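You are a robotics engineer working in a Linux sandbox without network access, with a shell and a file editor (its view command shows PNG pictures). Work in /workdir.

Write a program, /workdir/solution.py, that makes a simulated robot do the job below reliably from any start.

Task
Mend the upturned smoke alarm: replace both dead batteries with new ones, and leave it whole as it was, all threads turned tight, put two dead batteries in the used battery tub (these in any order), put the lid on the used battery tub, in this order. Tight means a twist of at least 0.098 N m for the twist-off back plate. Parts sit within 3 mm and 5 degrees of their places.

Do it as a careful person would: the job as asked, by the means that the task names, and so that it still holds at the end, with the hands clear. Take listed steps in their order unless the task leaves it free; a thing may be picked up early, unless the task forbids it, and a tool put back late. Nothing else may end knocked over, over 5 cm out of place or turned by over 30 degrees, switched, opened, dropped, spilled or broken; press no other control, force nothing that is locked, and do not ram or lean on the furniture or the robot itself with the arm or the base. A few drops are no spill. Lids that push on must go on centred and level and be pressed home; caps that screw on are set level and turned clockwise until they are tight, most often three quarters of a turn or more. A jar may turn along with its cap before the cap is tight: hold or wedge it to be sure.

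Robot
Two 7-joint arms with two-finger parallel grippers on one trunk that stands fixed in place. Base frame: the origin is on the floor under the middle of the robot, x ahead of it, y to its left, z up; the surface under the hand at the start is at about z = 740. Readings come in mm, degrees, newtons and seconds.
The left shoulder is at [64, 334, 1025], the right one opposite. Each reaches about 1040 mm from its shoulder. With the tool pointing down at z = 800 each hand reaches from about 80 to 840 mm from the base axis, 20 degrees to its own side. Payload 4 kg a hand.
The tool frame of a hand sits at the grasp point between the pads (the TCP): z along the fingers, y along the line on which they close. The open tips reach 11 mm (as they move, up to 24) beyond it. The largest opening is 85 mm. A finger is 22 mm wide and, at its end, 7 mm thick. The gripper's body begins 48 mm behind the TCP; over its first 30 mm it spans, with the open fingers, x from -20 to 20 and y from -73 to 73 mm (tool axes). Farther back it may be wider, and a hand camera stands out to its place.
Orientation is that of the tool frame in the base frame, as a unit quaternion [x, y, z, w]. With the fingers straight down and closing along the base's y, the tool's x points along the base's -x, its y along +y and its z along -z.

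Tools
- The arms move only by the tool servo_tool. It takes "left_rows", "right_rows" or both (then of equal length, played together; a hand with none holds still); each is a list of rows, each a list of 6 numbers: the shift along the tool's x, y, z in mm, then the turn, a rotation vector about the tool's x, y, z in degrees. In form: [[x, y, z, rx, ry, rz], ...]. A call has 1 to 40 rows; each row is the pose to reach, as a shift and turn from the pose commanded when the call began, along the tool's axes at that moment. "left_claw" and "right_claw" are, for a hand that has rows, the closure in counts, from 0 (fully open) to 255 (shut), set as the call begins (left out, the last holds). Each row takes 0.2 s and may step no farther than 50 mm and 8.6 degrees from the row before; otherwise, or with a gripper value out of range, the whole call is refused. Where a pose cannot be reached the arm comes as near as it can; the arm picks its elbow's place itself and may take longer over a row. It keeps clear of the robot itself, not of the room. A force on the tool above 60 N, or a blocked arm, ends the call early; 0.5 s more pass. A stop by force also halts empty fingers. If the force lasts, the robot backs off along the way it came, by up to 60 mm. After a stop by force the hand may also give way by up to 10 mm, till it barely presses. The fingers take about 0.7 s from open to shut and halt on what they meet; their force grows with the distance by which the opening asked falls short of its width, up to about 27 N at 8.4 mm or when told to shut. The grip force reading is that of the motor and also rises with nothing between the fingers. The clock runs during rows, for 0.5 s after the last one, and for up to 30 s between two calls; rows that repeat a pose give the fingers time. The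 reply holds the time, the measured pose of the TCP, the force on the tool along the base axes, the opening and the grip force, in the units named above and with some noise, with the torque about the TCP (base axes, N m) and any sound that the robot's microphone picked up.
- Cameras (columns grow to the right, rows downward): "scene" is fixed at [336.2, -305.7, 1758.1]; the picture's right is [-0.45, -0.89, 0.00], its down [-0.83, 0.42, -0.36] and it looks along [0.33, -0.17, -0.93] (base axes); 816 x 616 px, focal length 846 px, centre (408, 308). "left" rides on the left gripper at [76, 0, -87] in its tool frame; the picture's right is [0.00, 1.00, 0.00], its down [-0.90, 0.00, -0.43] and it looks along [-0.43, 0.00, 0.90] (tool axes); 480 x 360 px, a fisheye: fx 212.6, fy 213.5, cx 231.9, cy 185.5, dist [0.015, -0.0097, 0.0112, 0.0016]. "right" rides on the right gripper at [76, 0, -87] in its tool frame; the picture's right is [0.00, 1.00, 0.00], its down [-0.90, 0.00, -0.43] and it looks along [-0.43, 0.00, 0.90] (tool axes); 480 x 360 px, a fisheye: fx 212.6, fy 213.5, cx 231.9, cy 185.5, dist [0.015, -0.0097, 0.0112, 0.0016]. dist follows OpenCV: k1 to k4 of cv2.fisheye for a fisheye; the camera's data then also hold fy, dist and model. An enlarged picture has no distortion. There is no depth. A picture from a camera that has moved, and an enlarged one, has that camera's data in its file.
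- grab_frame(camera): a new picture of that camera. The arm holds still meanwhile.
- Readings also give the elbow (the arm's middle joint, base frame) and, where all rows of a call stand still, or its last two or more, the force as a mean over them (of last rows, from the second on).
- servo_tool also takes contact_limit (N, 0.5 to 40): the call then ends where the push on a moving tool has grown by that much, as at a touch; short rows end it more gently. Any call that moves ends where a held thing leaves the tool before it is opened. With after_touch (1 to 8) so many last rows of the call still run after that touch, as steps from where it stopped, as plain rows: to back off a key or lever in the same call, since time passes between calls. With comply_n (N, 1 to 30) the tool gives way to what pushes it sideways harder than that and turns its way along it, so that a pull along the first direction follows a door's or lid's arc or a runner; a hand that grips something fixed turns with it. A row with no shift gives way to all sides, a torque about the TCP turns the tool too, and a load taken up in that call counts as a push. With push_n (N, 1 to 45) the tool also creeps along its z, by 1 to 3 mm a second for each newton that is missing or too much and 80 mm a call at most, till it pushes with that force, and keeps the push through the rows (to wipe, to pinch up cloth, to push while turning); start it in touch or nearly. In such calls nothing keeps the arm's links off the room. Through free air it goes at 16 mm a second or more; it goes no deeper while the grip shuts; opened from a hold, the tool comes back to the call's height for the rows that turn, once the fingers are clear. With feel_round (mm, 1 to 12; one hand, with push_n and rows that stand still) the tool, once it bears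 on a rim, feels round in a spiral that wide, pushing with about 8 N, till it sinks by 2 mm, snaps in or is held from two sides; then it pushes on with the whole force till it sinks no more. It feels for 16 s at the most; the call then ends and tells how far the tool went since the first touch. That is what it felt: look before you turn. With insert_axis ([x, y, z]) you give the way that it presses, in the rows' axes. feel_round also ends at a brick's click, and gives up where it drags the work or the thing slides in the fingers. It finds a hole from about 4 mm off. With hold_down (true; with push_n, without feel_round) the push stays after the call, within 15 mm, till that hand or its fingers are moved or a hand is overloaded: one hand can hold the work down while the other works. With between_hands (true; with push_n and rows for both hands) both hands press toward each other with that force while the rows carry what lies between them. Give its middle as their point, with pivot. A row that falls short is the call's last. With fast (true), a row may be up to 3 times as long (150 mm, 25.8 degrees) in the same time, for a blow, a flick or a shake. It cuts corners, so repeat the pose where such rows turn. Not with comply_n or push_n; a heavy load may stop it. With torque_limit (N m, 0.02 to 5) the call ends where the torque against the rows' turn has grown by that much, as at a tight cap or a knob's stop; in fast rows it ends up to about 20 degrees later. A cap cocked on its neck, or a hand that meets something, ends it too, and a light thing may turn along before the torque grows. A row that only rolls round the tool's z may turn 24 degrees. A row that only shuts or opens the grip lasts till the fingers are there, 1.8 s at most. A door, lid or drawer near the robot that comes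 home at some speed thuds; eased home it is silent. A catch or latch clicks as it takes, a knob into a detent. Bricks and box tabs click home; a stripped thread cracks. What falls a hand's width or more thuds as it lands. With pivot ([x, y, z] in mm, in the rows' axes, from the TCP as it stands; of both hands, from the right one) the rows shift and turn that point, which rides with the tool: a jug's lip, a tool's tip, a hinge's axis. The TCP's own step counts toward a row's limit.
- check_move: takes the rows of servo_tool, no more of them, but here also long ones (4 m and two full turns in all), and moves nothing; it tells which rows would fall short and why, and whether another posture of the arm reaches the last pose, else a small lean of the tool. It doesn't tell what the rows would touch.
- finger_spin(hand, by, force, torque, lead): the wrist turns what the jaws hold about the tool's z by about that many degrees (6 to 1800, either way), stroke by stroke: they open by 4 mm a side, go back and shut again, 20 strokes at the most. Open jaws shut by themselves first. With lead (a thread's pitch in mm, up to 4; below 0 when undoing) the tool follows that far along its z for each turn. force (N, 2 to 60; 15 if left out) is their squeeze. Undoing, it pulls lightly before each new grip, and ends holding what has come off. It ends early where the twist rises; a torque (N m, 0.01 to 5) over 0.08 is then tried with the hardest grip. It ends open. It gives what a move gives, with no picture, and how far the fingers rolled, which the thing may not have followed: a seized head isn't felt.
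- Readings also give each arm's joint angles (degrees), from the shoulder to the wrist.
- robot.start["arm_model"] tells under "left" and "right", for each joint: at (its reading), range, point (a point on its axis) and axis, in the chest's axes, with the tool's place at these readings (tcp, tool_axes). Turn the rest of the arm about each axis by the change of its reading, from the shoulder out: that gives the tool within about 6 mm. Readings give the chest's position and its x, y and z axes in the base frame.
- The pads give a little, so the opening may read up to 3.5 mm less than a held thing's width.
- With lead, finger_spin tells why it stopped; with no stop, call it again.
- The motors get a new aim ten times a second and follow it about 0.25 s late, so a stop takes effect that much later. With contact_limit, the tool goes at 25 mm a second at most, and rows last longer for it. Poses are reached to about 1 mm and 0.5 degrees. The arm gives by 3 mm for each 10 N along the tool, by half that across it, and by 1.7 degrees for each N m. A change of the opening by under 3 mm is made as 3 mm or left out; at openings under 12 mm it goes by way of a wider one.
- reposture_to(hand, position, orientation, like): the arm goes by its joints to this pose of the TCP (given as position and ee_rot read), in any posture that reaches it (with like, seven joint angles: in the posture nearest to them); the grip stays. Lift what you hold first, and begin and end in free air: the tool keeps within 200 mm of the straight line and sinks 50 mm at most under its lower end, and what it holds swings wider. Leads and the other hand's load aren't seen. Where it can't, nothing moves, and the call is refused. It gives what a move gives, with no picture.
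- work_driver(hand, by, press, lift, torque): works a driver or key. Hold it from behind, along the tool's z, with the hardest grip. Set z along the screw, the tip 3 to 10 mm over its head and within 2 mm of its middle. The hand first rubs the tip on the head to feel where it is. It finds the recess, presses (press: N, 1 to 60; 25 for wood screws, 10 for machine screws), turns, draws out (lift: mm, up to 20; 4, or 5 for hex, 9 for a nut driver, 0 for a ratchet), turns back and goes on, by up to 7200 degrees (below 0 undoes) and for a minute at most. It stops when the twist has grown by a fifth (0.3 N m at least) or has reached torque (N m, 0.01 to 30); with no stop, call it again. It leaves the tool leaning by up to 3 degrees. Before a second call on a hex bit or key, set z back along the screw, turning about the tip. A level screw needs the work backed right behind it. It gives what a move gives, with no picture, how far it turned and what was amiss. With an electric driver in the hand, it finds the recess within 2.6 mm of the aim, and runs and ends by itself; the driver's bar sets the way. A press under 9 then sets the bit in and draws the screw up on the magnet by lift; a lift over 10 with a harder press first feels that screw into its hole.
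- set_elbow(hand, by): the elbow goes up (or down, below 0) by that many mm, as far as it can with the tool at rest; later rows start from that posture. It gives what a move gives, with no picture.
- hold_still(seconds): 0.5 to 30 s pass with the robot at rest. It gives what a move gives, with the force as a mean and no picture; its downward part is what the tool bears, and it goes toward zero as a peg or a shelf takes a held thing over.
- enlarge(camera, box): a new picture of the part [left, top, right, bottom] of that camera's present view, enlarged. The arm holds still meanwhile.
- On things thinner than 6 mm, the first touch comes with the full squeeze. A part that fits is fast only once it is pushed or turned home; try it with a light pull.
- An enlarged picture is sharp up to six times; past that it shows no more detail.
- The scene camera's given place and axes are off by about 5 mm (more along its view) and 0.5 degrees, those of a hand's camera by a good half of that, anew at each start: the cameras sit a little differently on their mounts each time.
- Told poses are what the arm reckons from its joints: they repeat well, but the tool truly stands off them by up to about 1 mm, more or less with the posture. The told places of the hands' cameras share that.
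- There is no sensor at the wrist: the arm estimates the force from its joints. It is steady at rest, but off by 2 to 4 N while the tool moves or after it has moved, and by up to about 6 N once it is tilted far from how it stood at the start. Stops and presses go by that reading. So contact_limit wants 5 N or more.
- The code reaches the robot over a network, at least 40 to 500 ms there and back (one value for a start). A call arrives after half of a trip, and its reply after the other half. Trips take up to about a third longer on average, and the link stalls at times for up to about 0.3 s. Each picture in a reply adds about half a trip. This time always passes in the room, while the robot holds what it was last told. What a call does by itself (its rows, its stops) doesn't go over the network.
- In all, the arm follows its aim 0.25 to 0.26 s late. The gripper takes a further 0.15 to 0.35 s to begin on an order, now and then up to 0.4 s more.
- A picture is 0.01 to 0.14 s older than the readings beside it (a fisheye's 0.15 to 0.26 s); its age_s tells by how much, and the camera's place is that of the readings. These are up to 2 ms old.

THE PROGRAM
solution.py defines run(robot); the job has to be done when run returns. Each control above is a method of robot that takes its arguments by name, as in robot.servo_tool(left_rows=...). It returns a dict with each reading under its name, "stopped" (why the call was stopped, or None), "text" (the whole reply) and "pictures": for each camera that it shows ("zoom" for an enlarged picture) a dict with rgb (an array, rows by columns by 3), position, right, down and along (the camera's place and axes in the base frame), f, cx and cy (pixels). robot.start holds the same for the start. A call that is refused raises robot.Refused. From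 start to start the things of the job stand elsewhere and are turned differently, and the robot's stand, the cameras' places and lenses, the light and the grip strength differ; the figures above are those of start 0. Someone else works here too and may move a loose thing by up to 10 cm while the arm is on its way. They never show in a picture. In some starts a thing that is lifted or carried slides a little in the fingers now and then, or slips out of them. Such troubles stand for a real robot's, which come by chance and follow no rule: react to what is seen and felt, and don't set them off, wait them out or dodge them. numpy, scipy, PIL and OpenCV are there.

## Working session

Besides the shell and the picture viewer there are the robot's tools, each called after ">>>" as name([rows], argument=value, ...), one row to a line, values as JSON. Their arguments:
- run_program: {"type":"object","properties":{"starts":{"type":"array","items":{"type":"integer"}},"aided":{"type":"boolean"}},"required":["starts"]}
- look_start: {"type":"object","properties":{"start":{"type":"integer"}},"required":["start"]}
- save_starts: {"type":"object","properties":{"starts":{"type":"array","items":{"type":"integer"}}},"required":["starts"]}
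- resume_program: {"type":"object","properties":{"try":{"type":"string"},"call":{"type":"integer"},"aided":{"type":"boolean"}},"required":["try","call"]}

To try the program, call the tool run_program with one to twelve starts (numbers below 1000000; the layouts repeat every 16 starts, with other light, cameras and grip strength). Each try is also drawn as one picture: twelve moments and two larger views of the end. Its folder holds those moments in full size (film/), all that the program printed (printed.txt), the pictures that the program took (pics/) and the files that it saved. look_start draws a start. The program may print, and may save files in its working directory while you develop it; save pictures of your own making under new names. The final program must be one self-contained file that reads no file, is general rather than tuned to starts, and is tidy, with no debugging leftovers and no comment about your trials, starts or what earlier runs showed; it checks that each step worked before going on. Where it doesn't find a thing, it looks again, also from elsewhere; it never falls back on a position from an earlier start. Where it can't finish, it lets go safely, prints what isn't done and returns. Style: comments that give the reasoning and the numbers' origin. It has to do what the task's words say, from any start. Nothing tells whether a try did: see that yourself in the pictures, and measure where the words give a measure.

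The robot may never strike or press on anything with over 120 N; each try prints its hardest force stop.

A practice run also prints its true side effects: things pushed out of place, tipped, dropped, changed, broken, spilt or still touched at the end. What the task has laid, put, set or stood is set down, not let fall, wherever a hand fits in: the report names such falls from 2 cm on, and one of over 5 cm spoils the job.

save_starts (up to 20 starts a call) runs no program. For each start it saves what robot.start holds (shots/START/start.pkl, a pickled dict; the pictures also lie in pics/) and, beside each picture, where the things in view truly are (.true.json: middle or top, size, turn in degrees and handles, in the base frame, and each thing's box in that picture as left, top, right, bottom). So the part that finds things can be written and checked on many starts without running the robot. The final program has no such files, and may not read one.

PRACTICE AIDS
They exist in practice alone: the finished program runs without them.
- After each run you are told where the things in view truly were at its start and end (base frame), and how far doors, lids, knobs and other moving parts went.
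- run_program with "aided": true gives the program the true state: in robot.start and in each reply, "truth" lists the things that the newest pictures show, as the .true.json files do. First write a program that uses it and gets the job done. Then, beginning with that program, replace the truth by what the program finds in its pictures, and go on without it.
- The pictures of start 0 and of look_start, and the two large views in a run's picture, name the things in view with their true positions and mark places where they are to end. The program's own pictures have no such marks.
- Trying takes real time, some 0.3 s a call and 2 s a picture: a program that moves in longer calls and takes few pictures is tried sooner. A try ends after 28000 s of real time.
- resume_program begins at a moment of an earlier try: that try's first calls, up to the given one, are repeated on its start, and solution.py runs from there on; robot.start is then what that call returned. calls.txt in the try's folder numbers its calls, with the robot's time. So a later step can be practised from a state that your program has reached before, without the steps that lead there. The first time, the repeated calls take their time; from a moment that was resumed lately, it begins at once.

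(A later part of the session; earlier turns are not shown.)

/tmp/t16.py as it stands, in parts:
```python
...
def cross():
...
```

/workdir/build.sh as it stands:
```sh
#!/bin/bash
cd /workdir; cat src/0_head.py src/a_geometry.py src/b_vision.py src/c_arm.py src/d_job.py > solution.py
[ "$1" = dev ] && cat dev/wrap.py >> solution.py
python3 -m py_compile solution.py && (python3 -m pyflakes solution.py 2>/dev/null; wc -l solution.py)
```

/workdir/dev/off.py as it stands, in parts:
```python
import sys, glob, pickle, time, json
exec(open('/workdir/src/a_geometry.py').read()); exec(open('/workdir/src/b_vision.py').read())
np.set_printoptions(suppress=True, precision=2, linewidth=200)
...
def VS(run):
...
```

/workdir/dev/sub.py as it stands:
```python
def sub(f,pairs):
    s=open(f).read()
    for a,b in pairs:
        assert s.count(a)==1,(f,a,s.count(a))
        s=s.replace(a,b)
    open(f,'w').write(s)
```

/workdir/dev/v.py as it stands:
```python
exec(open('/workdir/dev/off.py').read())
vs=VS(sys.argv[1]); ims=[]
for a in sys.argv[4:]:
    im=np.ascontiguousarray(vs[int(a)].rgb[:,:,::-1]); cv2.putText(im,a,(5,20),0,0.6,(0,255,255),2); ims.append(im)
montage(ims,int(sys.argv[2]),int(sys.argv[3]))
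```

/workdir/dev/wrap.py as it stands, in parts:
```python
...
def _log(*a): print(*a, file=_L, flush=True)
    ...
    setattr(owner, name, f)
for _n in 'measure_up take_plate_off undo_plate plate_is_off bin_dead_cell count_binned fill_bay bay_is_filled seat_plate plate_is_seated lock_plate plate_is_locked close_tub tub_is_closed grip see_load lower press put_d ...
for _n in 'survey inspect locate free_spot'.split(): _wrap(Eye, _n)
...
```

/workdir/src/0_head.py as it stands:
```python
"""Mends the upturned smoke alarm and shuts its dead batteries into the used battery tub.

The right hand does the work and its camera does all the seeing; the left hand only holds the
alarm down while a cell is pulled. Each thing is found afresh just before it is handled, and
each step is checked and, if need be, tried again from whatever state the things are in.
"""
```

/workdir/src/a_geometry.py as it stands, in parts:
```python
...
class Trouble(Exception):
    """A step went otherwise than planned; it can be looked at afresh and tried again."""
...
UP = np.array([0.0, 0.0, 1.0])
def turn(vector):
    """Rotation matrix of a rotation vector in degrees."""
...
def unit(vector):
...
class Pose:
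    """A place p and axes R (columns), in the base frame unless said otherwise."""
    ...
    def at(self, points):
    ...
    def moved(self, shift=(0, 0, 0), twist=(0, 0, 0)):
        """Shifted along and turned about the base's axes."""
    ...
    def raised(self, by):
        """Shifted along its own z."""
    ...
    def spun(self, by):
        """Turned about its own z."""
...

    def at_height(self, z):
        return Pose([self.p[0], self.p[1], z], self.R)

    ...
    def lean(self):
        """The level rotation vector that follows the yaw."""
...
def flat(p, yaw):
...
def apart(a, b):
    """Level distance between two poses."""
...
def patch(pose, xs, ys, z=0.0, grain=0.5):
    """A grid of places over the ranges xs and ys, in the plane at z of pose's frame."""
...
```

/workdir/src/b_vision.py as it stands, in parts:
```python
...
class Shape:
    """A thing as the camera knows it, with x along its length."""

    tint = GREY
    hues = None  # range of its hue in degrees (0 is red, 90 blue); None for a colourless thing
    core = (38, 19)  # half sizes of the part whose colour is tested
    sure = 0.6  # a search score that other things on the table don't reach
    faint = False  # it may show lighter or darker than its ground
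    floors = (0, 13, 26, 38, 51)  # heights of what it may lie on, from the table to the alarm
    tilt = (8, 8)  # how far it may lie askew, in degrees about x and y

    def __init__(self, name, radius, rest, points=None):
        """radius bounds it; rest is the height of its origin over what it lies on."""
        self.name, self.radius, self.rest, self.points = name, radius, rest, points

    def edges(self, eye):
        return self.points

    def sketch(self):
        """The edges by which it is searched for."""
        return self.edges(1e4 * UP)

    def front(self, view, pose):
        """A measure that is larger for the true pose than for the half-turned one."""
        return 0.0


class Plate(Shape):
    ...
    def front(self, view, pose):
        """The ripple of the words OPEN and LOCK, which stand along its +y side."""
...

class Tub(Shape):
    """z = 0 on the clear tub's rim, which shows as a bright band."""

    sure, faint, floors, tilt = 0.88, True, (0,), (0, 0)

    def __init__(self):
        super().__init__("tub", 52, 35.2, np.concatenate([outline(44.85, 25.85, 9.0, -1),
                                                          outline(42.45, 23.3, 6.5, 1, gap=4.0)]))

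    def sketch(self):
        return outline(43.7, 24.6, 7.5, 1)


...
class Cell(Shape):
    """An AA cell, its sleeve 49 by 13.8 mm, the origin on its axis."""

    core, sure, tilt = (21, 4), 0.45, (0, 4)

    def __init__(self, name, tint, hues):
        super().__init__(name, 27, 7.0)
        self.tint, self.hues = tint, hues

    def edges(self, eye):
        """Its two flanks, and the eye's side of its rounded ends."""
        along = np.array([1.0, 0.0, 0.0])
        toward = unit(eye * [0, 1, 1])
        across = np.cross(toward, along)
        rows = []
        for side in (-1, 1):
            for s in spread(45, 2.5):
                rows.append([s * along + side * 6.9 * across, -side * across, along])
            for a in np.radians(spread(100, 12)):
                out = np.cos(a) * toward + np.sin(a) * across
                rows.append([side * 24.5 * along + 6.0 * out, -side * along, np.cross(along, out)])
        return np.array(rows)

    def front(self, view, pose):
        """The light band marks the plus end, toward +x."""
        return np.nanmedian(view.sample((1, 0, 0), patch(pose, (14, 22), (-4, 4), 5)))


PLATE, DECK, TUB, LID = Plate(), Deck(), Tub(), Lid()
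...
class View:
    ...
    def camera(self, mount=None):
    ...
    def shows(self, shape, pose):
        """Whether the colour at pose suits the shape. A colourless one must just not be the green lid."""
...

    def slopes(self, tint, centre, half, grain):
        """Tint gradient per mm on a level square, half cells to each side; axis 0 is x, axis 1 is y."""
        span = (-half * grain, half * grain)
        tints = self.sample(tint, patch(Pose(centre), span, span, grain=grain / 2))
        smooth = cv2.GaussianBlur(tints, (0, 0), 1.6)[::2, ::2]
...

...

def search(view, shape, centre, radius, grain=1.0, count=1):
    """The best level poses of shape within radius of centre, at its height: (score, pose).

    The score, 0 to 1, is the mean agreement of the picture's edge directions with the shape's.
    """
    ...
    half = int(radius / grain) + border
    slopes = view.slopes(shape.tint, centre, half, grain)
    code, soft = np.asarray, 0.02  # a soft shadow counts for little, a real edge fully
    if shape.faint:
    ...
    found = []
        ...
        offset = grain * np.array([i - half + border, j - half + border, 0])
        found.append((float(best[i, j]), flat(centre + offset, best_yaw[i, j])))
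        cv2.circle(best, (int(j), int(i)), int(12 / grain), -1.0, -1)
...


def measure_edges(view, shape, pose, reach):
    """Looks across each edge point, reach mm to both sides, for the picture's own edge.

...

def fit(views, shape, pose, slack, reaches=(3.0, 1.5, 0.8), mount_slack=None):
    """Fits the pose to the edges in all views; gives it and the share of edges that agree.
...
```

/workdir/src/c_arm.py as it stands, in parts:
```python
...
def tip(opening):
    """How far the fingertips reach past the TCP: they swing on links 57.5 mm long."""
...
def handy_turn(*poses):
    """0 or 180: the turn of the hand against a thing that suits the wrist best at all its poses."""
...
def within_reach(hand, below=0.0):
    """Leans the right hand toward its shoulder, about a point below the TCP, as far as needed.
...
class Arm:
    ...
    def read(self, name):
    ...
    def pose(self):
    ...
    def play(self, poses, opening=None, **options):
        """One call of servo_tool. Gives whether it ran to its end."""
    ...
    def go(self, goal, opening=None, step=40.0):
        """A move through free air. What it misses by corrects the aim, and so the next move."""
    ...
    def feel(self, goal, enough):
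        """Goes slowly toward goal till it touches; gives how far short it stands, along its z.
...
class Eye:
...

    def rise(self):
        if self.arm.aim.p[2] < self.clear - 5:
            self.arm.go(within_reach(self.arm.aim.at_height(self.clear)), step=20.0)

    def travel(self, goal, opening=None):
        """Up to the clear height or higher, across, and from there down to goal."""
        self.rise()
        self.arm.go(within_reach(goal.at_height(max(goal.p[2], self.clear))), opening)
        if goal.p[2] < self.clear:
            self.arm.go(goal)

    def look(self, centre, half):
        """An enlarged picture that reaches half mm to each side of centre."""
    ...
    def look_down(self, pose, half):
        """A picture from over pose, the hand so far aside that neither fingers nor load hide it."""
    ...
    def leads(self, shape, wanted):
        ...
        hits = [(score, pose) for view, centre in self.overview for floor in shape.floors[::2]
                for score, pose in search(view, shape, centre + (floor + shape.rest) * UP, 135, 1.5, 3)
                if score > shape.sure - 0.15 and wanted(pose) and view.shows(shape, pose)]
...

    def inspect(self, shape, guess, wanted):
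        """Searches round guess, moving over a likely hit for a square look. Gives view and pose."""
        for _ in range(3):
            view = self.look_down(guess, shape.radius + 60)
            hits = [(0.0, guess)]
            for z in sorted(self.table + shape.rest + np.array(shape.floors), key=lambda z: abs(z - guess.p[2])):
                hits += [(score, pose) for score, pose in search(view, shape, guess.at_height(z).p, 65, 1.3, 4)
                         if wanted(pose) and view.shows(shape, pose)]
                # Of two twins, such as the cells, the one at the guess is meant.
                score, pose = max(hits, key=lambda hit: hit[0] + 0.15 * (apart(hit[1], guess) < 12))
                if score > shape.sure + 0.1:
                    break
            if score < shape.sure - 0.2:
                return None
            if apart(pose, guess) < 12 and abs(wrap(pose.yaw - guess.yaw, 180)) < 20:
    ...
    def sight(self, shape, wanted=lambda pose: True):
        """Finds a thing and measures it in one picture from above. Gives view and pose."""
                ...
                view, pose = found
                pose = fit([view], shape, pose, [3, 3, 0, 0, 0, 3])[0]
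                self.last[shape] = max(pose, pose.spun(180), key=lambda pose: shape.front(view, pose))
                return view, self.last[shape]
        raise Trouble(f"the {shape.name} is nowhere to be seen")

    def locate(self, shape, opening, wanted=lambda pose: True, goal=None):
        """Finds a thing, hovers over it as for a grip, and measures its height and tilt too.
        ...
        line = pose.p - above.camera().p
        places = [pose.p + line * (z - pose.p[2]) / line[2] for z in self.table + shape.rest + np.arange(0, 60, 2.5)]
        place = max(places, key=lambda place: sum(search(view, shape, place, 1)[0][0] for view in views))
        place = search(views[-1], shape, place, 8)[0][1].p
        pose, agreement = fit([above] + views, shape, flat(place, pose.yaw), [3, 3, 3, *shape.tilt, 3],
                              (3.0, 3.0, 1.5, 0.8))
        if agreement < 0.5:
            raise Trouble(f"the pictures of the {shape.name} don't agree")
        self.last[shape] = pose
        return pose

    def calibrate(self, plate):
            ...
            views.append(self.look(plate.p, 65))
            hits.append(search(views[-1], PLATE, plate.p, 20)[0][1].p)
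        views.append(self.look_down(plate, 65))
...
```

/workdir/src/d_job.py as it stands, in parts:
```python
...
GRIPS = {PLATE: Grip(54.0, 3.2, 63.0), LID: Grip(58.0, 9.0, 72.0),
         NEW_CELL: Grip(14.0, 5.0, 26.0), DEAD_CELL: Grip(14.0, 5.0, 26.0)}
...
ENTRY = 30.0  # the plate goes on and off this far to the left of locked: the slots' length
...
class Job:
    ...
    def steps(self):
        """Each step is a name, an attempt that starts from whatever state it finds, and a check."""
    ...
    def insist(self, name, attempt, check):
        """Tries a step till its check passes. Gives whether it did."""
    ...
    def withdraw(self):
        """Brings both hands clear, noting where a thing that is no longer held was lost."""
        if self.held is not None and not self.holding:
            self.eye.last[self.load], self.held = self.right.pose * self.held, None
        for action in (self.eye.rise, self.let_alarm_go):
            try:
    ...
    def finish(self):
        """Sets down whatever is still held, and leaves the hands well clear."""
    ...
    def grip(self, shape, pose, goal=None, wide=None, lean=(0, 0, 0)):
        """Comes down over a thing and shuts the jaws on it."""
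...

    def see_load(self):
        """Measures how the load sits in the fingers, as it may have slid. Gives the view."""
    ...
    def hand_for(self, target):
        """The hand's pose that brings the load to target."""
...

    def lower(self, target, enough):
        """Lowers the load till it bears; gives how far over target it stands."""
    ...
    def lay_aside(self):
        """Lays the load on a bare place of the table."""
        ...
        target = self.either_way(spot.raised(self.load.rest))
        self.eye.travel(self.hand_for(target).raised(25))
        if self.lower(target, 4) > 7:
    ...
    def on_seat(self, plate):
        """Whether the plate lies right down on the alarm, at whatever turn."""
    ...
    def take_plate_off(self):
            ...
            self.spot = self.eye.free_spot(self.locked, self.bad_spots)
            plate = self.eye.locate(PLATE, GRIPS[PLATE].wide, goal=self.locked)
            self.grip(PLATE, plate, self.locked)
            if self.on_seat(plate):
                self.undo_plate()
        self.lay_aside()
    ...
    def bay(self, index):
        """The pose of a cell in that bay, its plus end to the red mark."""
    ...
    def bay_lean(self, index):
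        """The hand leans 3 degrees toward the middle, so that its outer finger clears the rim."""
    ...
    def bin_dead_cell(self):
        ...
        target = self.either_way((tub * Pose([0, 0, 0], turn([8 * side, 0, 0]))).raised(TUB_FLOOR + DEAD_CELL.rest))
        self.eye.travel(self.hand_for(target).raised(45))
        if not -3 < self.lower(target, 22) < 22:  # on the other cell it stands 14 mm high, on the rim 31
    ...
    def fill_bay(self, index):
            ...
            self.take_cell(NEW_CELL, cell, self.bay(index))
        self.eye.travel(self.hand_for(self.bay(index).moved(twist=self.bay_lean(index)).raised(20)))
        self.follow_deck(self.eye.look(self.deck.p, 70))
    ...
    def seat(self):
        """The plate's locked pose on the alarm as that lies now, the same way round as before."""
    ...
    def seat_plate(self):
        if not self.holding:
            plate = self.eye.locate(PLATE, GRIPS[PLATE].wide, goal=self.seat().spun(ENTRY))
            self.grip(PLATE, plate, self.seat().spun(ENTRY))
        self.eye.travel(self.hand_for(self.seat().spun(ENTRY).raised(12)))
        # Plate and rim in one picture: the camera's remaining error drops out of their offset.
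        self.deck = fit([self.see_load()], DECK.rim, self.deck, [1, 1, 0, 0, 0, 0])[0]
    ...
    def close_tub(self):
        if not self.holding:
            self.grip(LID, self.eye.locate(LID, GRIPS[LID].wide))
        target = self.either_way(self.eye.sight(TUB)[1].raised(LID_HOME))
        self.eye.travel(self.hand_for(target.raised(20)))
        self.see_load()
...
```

```bash
cd /workdir && for d in runs/02[34567]_start*; do echo "$(basename $d) lower: $(grep '<  lower' $d/log.txt | awk '{printf "%.1f ",$3}' | cut -c1-60) | held: $(grep -A1 '<  see_load' $d/log.txt | grep held | sed 's/.*held \[\([^]]*\)\].*tilt \(.*\)/\1/' | awk '{printf "%s ",$3}') | slips $(grep -c 'left the tool' $d/log.txt)"; done; python3 dev/v.py 027_start62 4 330 36 37 38 41; cp v.png v1.png; python3 dev/v.py 027_start63 4 330 38 39 40 44; python3 -c "
import cv2,numpy as np
cv2.imwrite('v.png',np.vstack([cv2.imread('v1.png'),cv2.imread('v.png')]))"
```

```text
023_start0 lower: 0.3 -0.1 13.8 -0.1 -0.4 0.1 1.1  | held: -19.7 -20.3 -17.5 -10.7  | slips 0
023_start33 lower: 0.2 -0.2 13.8 -0.7 -0.1 0.3 1.5  | held: -20. -20.1 -16.9 -11.7  | slips 0
024_start34 lower: 0.0 0.1 13.7 -0.7 -0.7 3.6 2.6  | held: -19.6 -19.8 -18.7 -19.6 -14.2  | slips 0
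024_start35 lower: -0.2 0.1 13.7  | held:  | slips 0
024_start36 lower: 0.2 0.0 13.7 0.0 0.0 0.1 1.4  | held: -19.6 -19.2 -17.2 -11.2  | slips 0
024_start37 lower: 0.6 0.2 14.2 -1.0 -1.0 0.5 1.7  | held: -20.4 -20.6 -16.6 -11.4  | slips 0
024_start38 lower: -0.3 -0.1 14.1 -1.3 8.3 6.8 -3.2 -0.1 0.6 1.5  | held: -20.9 -22.1 -23.3 -19.9 -16.5 -11.2  | slips 0
024_start39 lower: 0.5 0.4 13.6 10.8 10.1 -2.0 -0.7 -1.1 0.3 1.1  | held: -20.3 -21. -20.4 -19.6 -16.9 -10.2  | slips 0
024_start40 lower: 0.5 0.2 13.6 -1.1 -1.6 0.5 1.8  | held: -20.3 -21.2 -18.2 -10.7  | slips 1
024_start41 lower: 0.5 0.1 13.5 -2.5 -1.4 -0.3 1.6  | held: -21.9 -21.3 -17.4 -11.8  | slips 0
025_start32 lower: 0.3 0.1 12.4 -0.3 0.3 0.1 1.6  | held: -17.5 -11.7  | slips 0
025_start35 lower: 0.2 0.4 13.8 -0.3 -0.0 0.4 1.2  | held: -17.5 -10.8  | slips 0
025_start42 lower: 0.4 0.5 13.6 -0.3 -0.4 0.3 1.1  | held: -17.2 -15.4  | slips 0
025_start43 lower: 0.6 0.1 13.9 0.2 -0.2 0.2 1.2  | held: -17.2 -11.6  | slips 0
025_start44 lower: 0.2 -0.1 13.5 0.6 0.4 0.5 1.1  | held: -17.2 -11.5  | slips 0
025_start45 lower: 0.2 0.3 13.8 -0.3 -0.6 -0.2 1.3  | held: -18.1 -11.6  | slips 0
025_start46 lower: 4.5 0.1 13.8 0.6 -0.5 0.4 1.3  | held: -17.6 -10.8  | slips 0
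025_start47 lower: -0.0 0.2 13.8 -0.2 -0.2 -0.6 1.9  | held: -17.2 -12.3  | slips 0
026_start48 lower: 0.2 -0.2 13.8 -0.3 -0.3 0.7 2.3  | held: -16.4 -11.1  | slips 0
026_start49 lower: 0.2 0.2 13.5 0.6 0.5 0.4 1.4  | held: -17.1 -11.2  | slips 0
026_start50 lower: -0.0 0.1 13.5 -0.5 0.3 0.3 1.6  | held: -17.2 -13.8  | slips 0
026_start51 lower: 0.2 0.3 13.0 -0.0 0.5 0.7 1.8  | held: -16.1 -11.5  | slips 0
026_start52 lower: 0.4 -0.4 13.8 0.4 0.3 0.7 1.6  | held: -19.7 -11.8  | slips 0
026_start53 lower: 0.7 0.2 13.7 0.2 0.0 0.2 1.1  | held: -16.9 -11.6  | slips 1
026_start54 lower: 0.1 -0.2 13.8 -0.2 13.0 13.1 12.9 13.1 12.6 -0.3 0.2 -0.0 1. | held: -17.3 -11.  | slips 0
026_start55 lower: 0.4 0.2 14.1 -0.0 0.4 -0.1 1.0  | held: -17.4 -11.5  | slips 0
026_start56 lower: 0.2 -0.0 14.0 -0.7 0.7 0.4 -0.3  | held: -16.9 -11.5  | slips 0
026_start57 lower: 0.1 0.1 13.8 0.7 -0.4 0.2 1.3  | held: -16.9 -11.7  | slips 0
026_start58 lower: 0.7 -0.1 13.9 0.1 -0.2 0.5 1.6  | held: -18. -11.7  | slips 0
026_start59 lower: 0.3 -0.0 13.7 0.4 -0.2 0.1 0.4  | held: -16.9 -11.6  | slips 0
027_start60 lower:  | held:  | slips 1
027_start61 lower: 0.6 1.0 14.1 -0.6 1.0 0.6 4.2 1.3  | held: -17. -8.9 -6.7  | slips 1
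027_start62 lower: 0.0 -1.4 13.5  | held:  | slips 0
027_start63 lower: 0.5 0.9 13.2 0.1 -1.6 -1.7 3.6 -1.5 -1.5 0.2 0.5 0.2 1.5  | held: -17.3 -11.9  | slips 0
027_start64 lower: 4.2 -2.5 13.8 -0.6 0.1 -0.1 1.8  | held: -17.3 -16.3  | slips 0
027_start65 lower: -0.1 12.9 0.7 -0.3 -0.3 1.6  | held: -17.2 -11.  | slips 0
```

View /workdir/v.png

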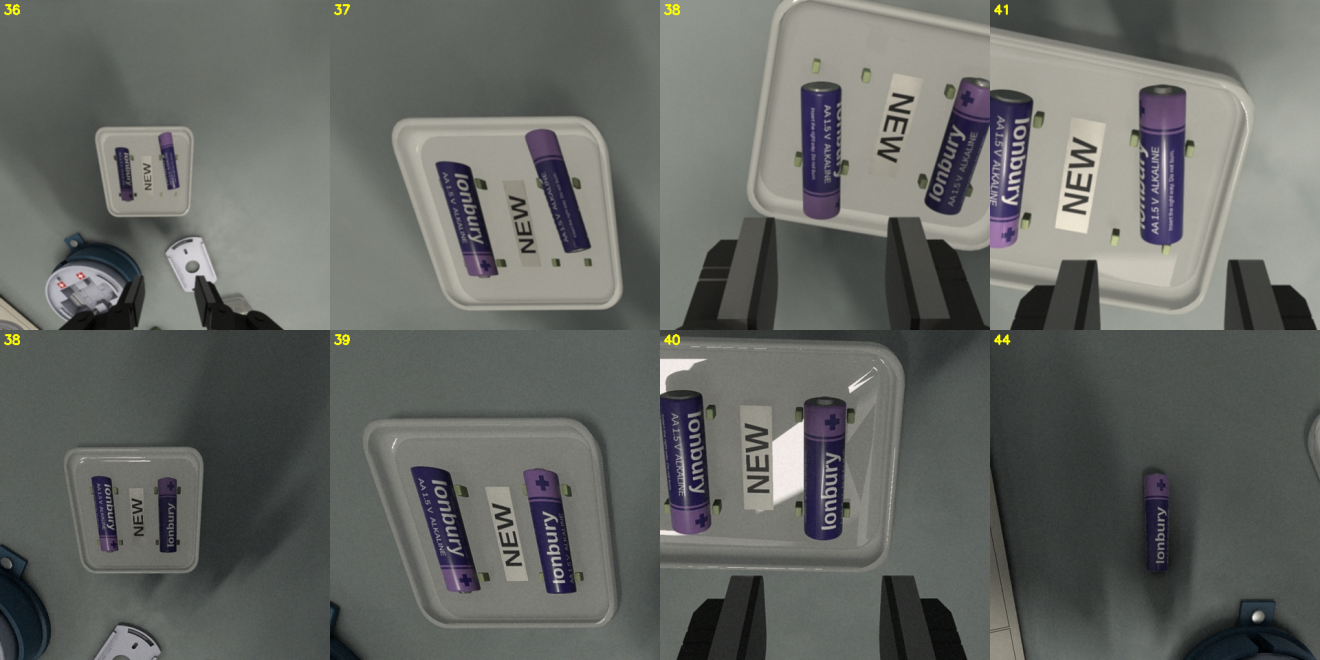

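```bash
cd /workdir && cat > /tmp/e.py <<'E'
exec(open('dev/sub.py').read())
sub('src/b_vision.py',[
('''    def slopes(self, tint, centre, half, grain):
        """Tint gradient per mm on a level square, half cells to each side; axis 0 is x, axis 1 is y."""''',
'''    def slopes(self, tint, plane, half, grain):
        """Tint gradient per mm on a square of plane, half cells to each side; axis 0 is x, axis 1 is y."""'''),
("patch(Pose(centre), span, span, grain=grain / 2))","patch(plane, span, span, grain=grain / 2))"),
('''def search(view, shape, centre, radius, grain=1.0, count=1):
    """The best level poses of shape within radius of centre, at its height: (score, pose).
''','''def search(view, shape, plane, radius, grain=1.0, count=1):
    """The best hits of shape in a plane, within radius of its origin.
'''),
("slopes = view.slopes(shape.tint, centre, half, grain)","slopes = view.slopes(shape.tint, plane, half, grain)"),
("found.append((float(best[i, j]), flat(centre + offset, best_yaw[i, j])))","found.append(Hit(float(best[i, j]), plane * flat(offset, best_yaw[i, j])))"),
('''def search(view''','''Hit = namedtuple("Hit", "score pose")


def search(view'''),
])
E
python3 /tmp/e.py; sed -i '1a exec(open("/workdir/src/0_head.py").read())' dev/off.py
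cat > dev/t1.py <<'E'
exec(open('/workdir/dev/off.py').read())
VV=VS('027_start60')
def climb(view,shape,hit):
    for _ in range(8):
        sightline=unit(view.camera().p-hit.pose.p)
        planes=[hit.pose.moved(twist=s*hit.pose.R[:,a]) for s in (-7,7) for a in (0,1)]+[hit.pose.moved(s*sightline) for s in (-7,7)]
        best=max((search(view,shape,p,4,1.3)[0] for p in planes),key=lambda h:h.score)
        if best.score<=hit.score: break
        hit=best
    return hit
for i in (18,20,21,19,22,23,24,25):
    v=VV[i]; 
    # point of view centre on the z=768 plane
    c=v.camera(); d=c.R@np.r_[(np.array(v.log.shape[1::-1])/2-v.middle)/v.f,1]; g=c.p+d*(768-c.p[2])/d[2]
    t0=time.time()
    lev=[search(v,PLATE,Pose([g[0],g[1],745+z]),65,1.3)[0] for z in PLATE.floors]
    til=[search(v,PLATE,Pose(g,turn(30*turn(a*UP)[:,0])),65,1.3)[0] for a in range(0,360,45)]
    t1=time.time()
    print(i,'guess',g,'level',[round(h.score,2) for h in lev],'tilt',[round(h.score,2) for h in til],round(t1-t0,1))
    for h in sorted(lev+til,key=lambda h:-h.score)[:3]:
        k=climb(v,PLATE,h); print('    %.2f -> %.2f'%(h.score,k.score),k.pose.p,k.pose.lean[:2],round(k.pose.yaw),round(time.time()-t1,1))
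print([t for t in VV[18].truth if 'twist' in t['name']])
E
python3 dev/t1.py
```

```text
18 guess [ 665.4  -356.48  768.  ] level [0.6, 0.5, 0.54, 0.45, 0.38] tilt [0.42, 0.51, 0.5, 0.66, 0.72, 0.51, 0.5, 0.42] 1.7
    0.72 -> 0.86 [ 669.28 -344.51  753.86] [-30.   0.] -105 0.7
    0.66 -> 0.89 [ 669.29 -343.48  761.11] [-32.58   9.39] 74 1.9
    0.60 -> 0.67 [ 669.36 -344.39  751.83] [-6.75  1.87] -105 2.9
20 guess [ 701.35 -366.68  768.  ] level [0.49, 0.48, 0.51, 0.43, 0.41] tilt [0.43, 0.47, 0.42, 0.53, 0.86, 0.6, 0.45, 0.41] 1.6
    0.86 -> 0.86 [ 664.95 -343.03  754.35] [-30.   0.] 73 0.3
    0.60 -> 0.73 [ 662.63 -343.95  743.1 ] [-26.18 -11.11] 73 1.3
    0.53 -> 0.86 [ 667.14 -341.71  764.58] [-35.35   2.92] 73 3.2
21 guess [ 664.64 -351.75  768.  ] level [0.53, 0.56, 0.59, 0.52, 0.38] tilt [0.43, 0.48, 0.54, 0.64, 0.66, 0.54, 0.5, 0.41] 1.8
    0.66 -> 0.87 [ 669.84 -343.87  763.45] [-34.93   8.97] 74 0.9
    0.64 -> 0.87 [ 668.88 -343.61  762.94] [-34.78   2.28] -105 2.6
    0.59 -> 0.59 [ 669.84 -341.35  771.  ] [0. 0.] 77 2.9
19 guess [ 735.13 -237.73  768.  ] level [0.34, 0.34, 0.33, 0.38, 0.34] tilt [0.36, 0.33, 0.37, 0.34, 0.33, 0.35, 0.39, 0.35] 1.8
    0.39 -> 0.39 [ 771.16 -284.53  788.8 ] [  7.19 -31.38] -13 0.7
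    0.38 -> 0.40 [ 672.91 -173.53  778.45] [-1.02 22.06] 110 2.6
    0.37 -> 0.41 [ 771.59 -176.    752.07] [-2.75 36.49] 126 3.6
22 guess [ 692.95 -164.48  768.  ] level [0.29, 0.31, 0.35, 0.38, 0.4] tilt [0.36, 0.37, 0.34, 0.32, 0.31, 0.39, 0.36, 0.37] 1.8
    0.40 -> 0.43 [ 637.05 -116.86  800.76] [0. 0.] -88 0.7
    0.39 -> 0.44 [ 761.45 -100.41  766.29] [-14.53 -24.12] 71 1.7
    0.38 -> 0.39 [ 633.63 -105.89  783.  ] [-2.57  6.51] 112 2.4
23 guess [ 607.27 -164.07  768.  ] level [0.36, 0.35, 0.39, 0.35, 0.39] tilt [0.36, 0.34, 0.35, 0.35, 0.32, 0.3, 0.39, 0.36] 1.8
    0.39 -> 0.39 [ 606.15 -114.67  767.35] [ -0. -30.] 174 0.3
    0.39 -> 0.44 [638.83 -94.49 765.72] [-1.01 13.96] 94 1.7
    0.39 -> 0.40 [ 612.47 -138.07  796.  ] [-1.27  6.88] 14 2.3
24 guess [ 565.41 -238.17  768.  ] level [0.35, 0.33, 0.29, 0.36, 0.41] tilt [0.34, 0.32, 0.33, 0.31, 0.32, 0.32, 0.34, 0.36] 1.7
    0.41 -> 0.41 [ 571.91 -182.27  796.  ] [ 6.72 -1.95] 164 0.6
    0.36 -> 0.38 [ 515.17 -203.85  755.89] [ 14.59 -24.26] 120 1.6
    0.36 -> 0.39 [ 501.64 -171.65  778.69] [ 8.81 -4.06] -71 2.8
25 guess [ 608.74 -311.57  768.  ] level [0.38, 0.4, 0.4, 0.39, 0.42] tilt [0.39, 0.41, 0.38, 0.44, 0.41, 0.35, 0.36, 0.44] 1.7
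    0.44 -> 0.82 [ 678.86 -331.75  738.46] [-32.72   6.68] -104 1.9
    0.44 -> 0.49 [ 629.74 -359.78  765.19] [ 33.7  -47.34] -75 4.1
    0.42 -> 0.42 [ 630.84 -370.07  796.  ] [0. 0.] 112 4.4
[{'name': 'twist-off back plate', 'centre': [670.0, -343.0, 773.0], 'size': [91.0, 54.0, 8.0], 'yaw': -106.0, 'tilt': 41, 'foot_top_z': [739.0, 807.0]}]
```

```bash
cd /workdir && cat > /tmp/e.py <<'E'
exec(open('dev/sub.py').read())
sub('src/b_vision.py',[
('''    tilt = (8, 8)  # how far it may lie askew, in degrees about x and y
''','''    tilt = (8, 8)  # how far its tilt may be off after the search, in degrees about x and y
'''),
("core, sure, tilt = (21, 4), 0.45, (0, 4)","core, sure, tilt = (21, 4), 0.45, (0, 6)"),
('''def measure_edges(''','''def climb(view, shape, hit):
    """Tilts a hit's plane, or shifts it along the line of sight, for as long as the score grows."""
    for _ in range(8):
        pose = hit.pose
        planes = [plane for step in (-7, 7) for plane in (pose.moved(step * unit(view.camera().p - pose.p)),
                                                          pose.moved(twist=step * pose.R[:, 0]),
                                                          pose.moved(twist=step * pose.R[:, 1]))]
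        best = max((search(view, shape, plane, 4, 1.3)[0] for plane in planes), key=lambda hit: hit.score)
        if best.score <= hit.score:
            break
        hit = best
    return hit


def measure_edges('''),
('''    def at_height(self, z):''','''    def at_height(self, z):''') if False else ("class Tub(Shape):","class Tub(Shape):"),
])
sub('src/a_geometry.py',[
('''    def at_height(self, z):''','''    def at_place(self, p):
        return Pose(p, self.R)

    def at_height(self, z):'''),
])
sub('src/c_arm.py',[
("search(view, shape, centre + (floor + shape.rest) * UP, 135, 1.5, 3)","search(view, shape, Pose(centre).raised(floor + shape.rest), 135, 1.5, 3)"),
('''            view = self.look_down(guess, shape.radius + 60)
            hits = [(0.0, guess)]
            for z in sorted(self.table + shape.rest + np.array(shape.floors), key=lambda z: abs(z - guess.p[2])):
                hits += [(score, pose) for score, pose in search(view, shape, guess.at_height(z).p, 65, 1.3, 4)
                         if wanted(pose) and view.shows(shape, pose)]
                # Of two twins, such as the cells, the one at the guess is meant.
                score, pose = max(hits, key=lambda hit: hit[0] + 0.15 * (apart(hit[1], guess) < 12))
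                if score > shape.sure + 0.1:
                    break
            if score < shape.sure - 0.2:
''','''            view = self.look_down(guess, shape.radius + 60)
            score, pose = self.pick_out(view, shape, guess, wanted)
            if score < shape.sure - 0.2:
'''),
('''    def inspect(self''','''    def pick_out(self, view, shape, guess, wanted):
        """The best hit round guess: level on one of the floors or else, after a fall, leaning on something."""
        def best_in(planes):
            hits = [hit for plane in planes for hit in search(view, shape, plane, 65, 1.3, 4)
                    if wanted(hit.pose) and view.shows(shape, hit.pose)]
            # Of two twins, such as the cells, the one at the guess is meant.
            return max(hits, key=lambda hit: hit.score + 0.15 * (apart(hit.pose, guess) < 12), default=Hit(0.0, guess))

        ground = Pose(guess.p).at_height(self.table + shape.rest)
        level = best_in(ground.raised(floor) for floor in shape.floors)
        if level.score > shape.sure + 0.15 or not all(shape.tilt):
            return level
        leaning = best_in(ground.raised(22).moved(twist=turn(angle * UP) @ [30, 0, 0]) for angle in range(0, 360, 45))
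        return max((climb(view, shape, hit) for hit in (level, leaning) if hit.score), key=lambda hit: hit.score,
                   default=level)

    def inspect(self'''),
('''                pose = fit([view], shape, pose, [3, 3, 0, 0, 0, 3])[0]
                self.last[shape] = max(pose, pose.spun(180), key=lambda pose: shape.front(view, pose))
                return view, self.last[shape]
        raise Trouble(f"the {shape.name} is nowhere to be seen")
''','''                return view, self.note(shape, fit([view], shape, pose, [3, 3, 0, 0, 0, 3])[0], view)
        raise Trouble(f"the {shape.name} is nowhere to be seen")

    def note(self, shape, pose, view):
        """Keeps a thing's pose, the right way round by its marks in view, and gives it."""
        self.last[shape] = max(pose, pose.spun(180), key=lambda pose: shape.front(view, pose))
        return self.last[shape]
'''),
('''        places = [pose.p + line * (z - pose.p[2]) / line[2] for z in self.table + shape.rest + np.arange(0, 60, 2.5)]
        place = max(places, key=lambda place: sum(search(view, shape, place, 1)[0][0] for view in views))
        place = search(views[-1], shape, place, 8)[0][1].p
        pose, agreement = fit([above] + views, shape, flat(place, pose.yaw), [3, 3, 3, *shape.tilt, 3],
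                              (3.0, 3.0, 1.5, 0.8))
        if agreement < 0.5:
            raise Trouble(f"the pictures of the {shape.name} don't agree")
        self.last[shape] = pose
        return pose
''','''        heights = self.table + shape.rest + np.arange(0, 60, 2.5)
        pose = max((pose.moved(line * (z - pose.p[2]) / line[2]) for z in heights),
                   key=lambda plane: sum(search(view, shape, plane, 1)[0].score for view in views))
        pose = pose.at_place(search(views[-1], shape, pose, 8)[0].pose.p)
        pose, agreement = fit([above] + views, shape, pose, [3, 3, 3, *shape.tilt, 3], (3.0, 3.0, 1.5, 0.8))
        if agreement < 0.5:
            raise Trouble(f"the pictures of the {shape.name} don't agree")
        return self.note(shape, pose, above)
'''),
("hits.append(search(views[-1], PLATE, plate.p, 20)[0][1].p)","hits.append(search(views[-1], PLATE, plate, 20)[0].pose.p)"),
('''    def rise(self):
        if self.arm.aim.p[2] < self.clear - 5:
            self.arm.go(within_reach(self.arm.aim.at_height(self.clear)), step=20.0)

    def travel(self, goal, opening=None):
        """Up to the clear height or higher, across, and from there down to goal."""
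        self.rise()
        self.arm.go(within_reach(goal.at_height(max(goal.p[2], self.clear))), opening)
        if goal.p[2] < self.clear:
            self.arm.go(goal)
''','''    def rise(self, height=None):
        height = height or self.clear
        if self.arm.aim.p[2] < height - 5:
            self.arm.go(within_reach(self.arm.aim.at_height(height)), step=20.0)

    def travel(self, goal, opening=None, height=None):
        """Up to the clear height (or the one given), across, and from there to goal."""
        height = height or self.clear
        self.rise(height)
        self.arm.go(within_reach(goal.at_height(max(goal.p[2], height))), opening)
        if goal.p[2] < height:
            self.arm.go(goal)
'''),
])
sub('src/d_job.py',[
('''            self.eye.last[self.load], self.held = self.right.pose * self.held, None
        for action''','''            lost, self.held = self.right.pose * self.held, None
            self.eye.last[self.load] = flat(lost.p, lost.yaw).at_height(self.eye.table + 20)
        for action'''),
('''    def see_load(self):''','''    def fetch(self, shape, goal=None):
        """Picks up the plate or the lid and gives where it lay. If it has fallen askew, lays it flat first."""
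        for _ in range(4):
            pose = self.eye.locate(shape, GRIPS[shape].wide, goal=goal)
            lowest = pose.at(shape.points[:, 0] - shape.rest * UP)[:, 2].min()
            if pose.tilt > 20 and lowest < self.eye.table + 10:
                self.drag_flat(shape, pose)
                continue
            self.grip(shape, pose, goal)
            if pose.tilt < 8:
                return pose
            self.lay_aside()
        raise Trouble(f"the {shape.name} won't lie flat")

    def drag_flat(self, shape, pose):
        """Draws a thing that leans from the table onto another 40 mm away, under the shut fingertips."""
        away = unit(pose.R[:, 2] * [1, 1, 0])
        slope = unit(np.cross(np.cross(UP, away), pose.R[:, 2]))
        hand = flat(pose.p + 18 * slope, np.degrees(np.arctan2(away[1], away[0])) + 90).raised(tip(0))
        hand = within_reach(hand.spun(handy_turn(hand)))
        self.eye.travel(hand.raised(30), 0)
        self.right.feel(hand.raised(-10), 30)
        self.right.play([self.right.aim.moved(way * away) for way in range(2, 42, 2)], push_n=6)
        self.eye.last[shape] = flat(pose.p + 35 * away, pose.yaw)
        self.eye.rise()

    def see_load(self):'''),
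('''    def lower(self, target, enough):''','''    def carry(self, target):
        """Brings the load to target. The plate goes only 14 mm over the alarm's rim, to keep a fall short."""
        self.eye.travel(self.hand_for(target), height=self.eye.table + 90 if self.load is PLATE else None)

    def lower(self, target, enough):'''),
("        self.eye.travel(self.hand_for(target).raised(25))","        self.carry(target.raised(25))"),
('''            plate = self.eye.locate(PLATE, GRIPS[PLATE].wide, goal=self.locked)
            self.grip(PLATE, plate, self.locked)
            if self.on_seat(plate):
''','''            if self.on_seat(self.fetch(PLATE, self.locked)):
'''),
("        self.eye.travel(self.hand_for(target).raised(45))","        self.carry(target.raised(45))"),
("        self.eye.travel(self.hand_for(self.bay(index).moved(twist=self.bay_lean(index)).raised(20)))","        self.carry(self.bay(index).moved(twist=self.bay_lean(index)).raised(20))"),
('''            plate = self.eye.locate(PLATE, GRIPS[PLATE].wide, goal=self.seat().spun(ENTRY))
            self.grip(PLATE, plate, self.seat().spun(ENTRY))
        self.eye.travel(self.hand_for(self.seat().spun(ENTRY).raised(12)))
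''','''            self.fetch(PLATE, self.seat().spun(ENTRY))
        self.carry(self.seat().spun(ENTRY).raised(12))
'''),
("            self.grip(LID, self.eye.locate(LID, GRIPS[LID].wide))","            self.fetch(LID)"),
("        self.eye.travel(self.hand_for(target.raised(20)))","        self.carry(target.raised(20))"),
])
E
python3 /tmp/e.py; sed -i "s/take_cell withdraw'/take_cell withdraw fetch drag_flat'/" dev/wrap.py
cat > dev/drops.py <<'E'

# ======================================================================== DEV ONLY: drop statistics
def _truth(job, name, near):
    job.eye.travel(job.right.aim.at_height(job.eye.clear + 60), 85)
    job.eye.look(near.at_height(750).p, 150)
    t = [t for t in _S['truth'] if name in t['name']]
    return t[0] if t else None
def _run(robot):
    import os
    rng = np.random.default_rng(int.from_bytes(os.urandom(4), 'little'))
    job = Job(robot); steps = job.steps()
    for s in steps[:2]: job.insist(*s)
    for shape, name in SUBJECTS:
        shape = dict(plate=PLATE, lid=LID)[shape]
        try:
            job.fetch(shape); here = job.right.pose * job.held
            if shape is PLATE:
                other = job.locked; r = rng.uniform(35, 80); yaw = here.yaw + rng.uniform(0, 30); z = job.eye.table + 72.5
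            else:
                other = job.eye.sight(TUB)[1]; here = job.right.pose * job.held; r = rng.uniform(25, 75); yaw = here.yaw; z = here.p[2]
            way = unit((here.p - other.p) * [1, 1, 0])
            job.carry(flat(other.p + r * way, yaw).at_height(z))
            job.right.width = 0; job.right.play([job.right.aim], GRIPS[shape].width + 5); job.right.play([job.right.aim] * 3)
            near = job.right.pose * job.held
            job.withdraw()
            t = _truth(job, name, near)
            _log('DROPPED', name, round(r), t and (t['centre'], t['tilt']))
            print('DROPPED', name, round(r), t and (round(t['centre'][2]), t['tilt']), end=' ')
            def again():
                if not job.holding: job.fetch(shape)
                job.lay_aside()
            job.bad_spots = []
            n = _S['n']; done = []
            ok = job.insist('recover', lambda: (again(), done.append(1)), lambda: bool(done))
            t = _truth(job, name, job.eye.last[shape])
            print('->', ok, _S['n'] - n, t and (round(t['centre'][2]), t['tilt']))
            if not ok: break
        except Trouble as e:
            print('TROUBLE', e); job.withdraw()
    job.finish()
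E
cat > drops.sh <<'E'
#!/bin/bash
cd /workdir; ./build.sh dev
echo "SUBJECTS = [('plate', 'twist-off')] * $1 + [('lid', 'green tub lid')] * $2" >> solution.py
cat dev/drops.py >> solution.py; python3 -m py_compile solution.py
E
chmod +x drops.sh; ./drops.sh 5 3
```

```text
1279 solution.py
```

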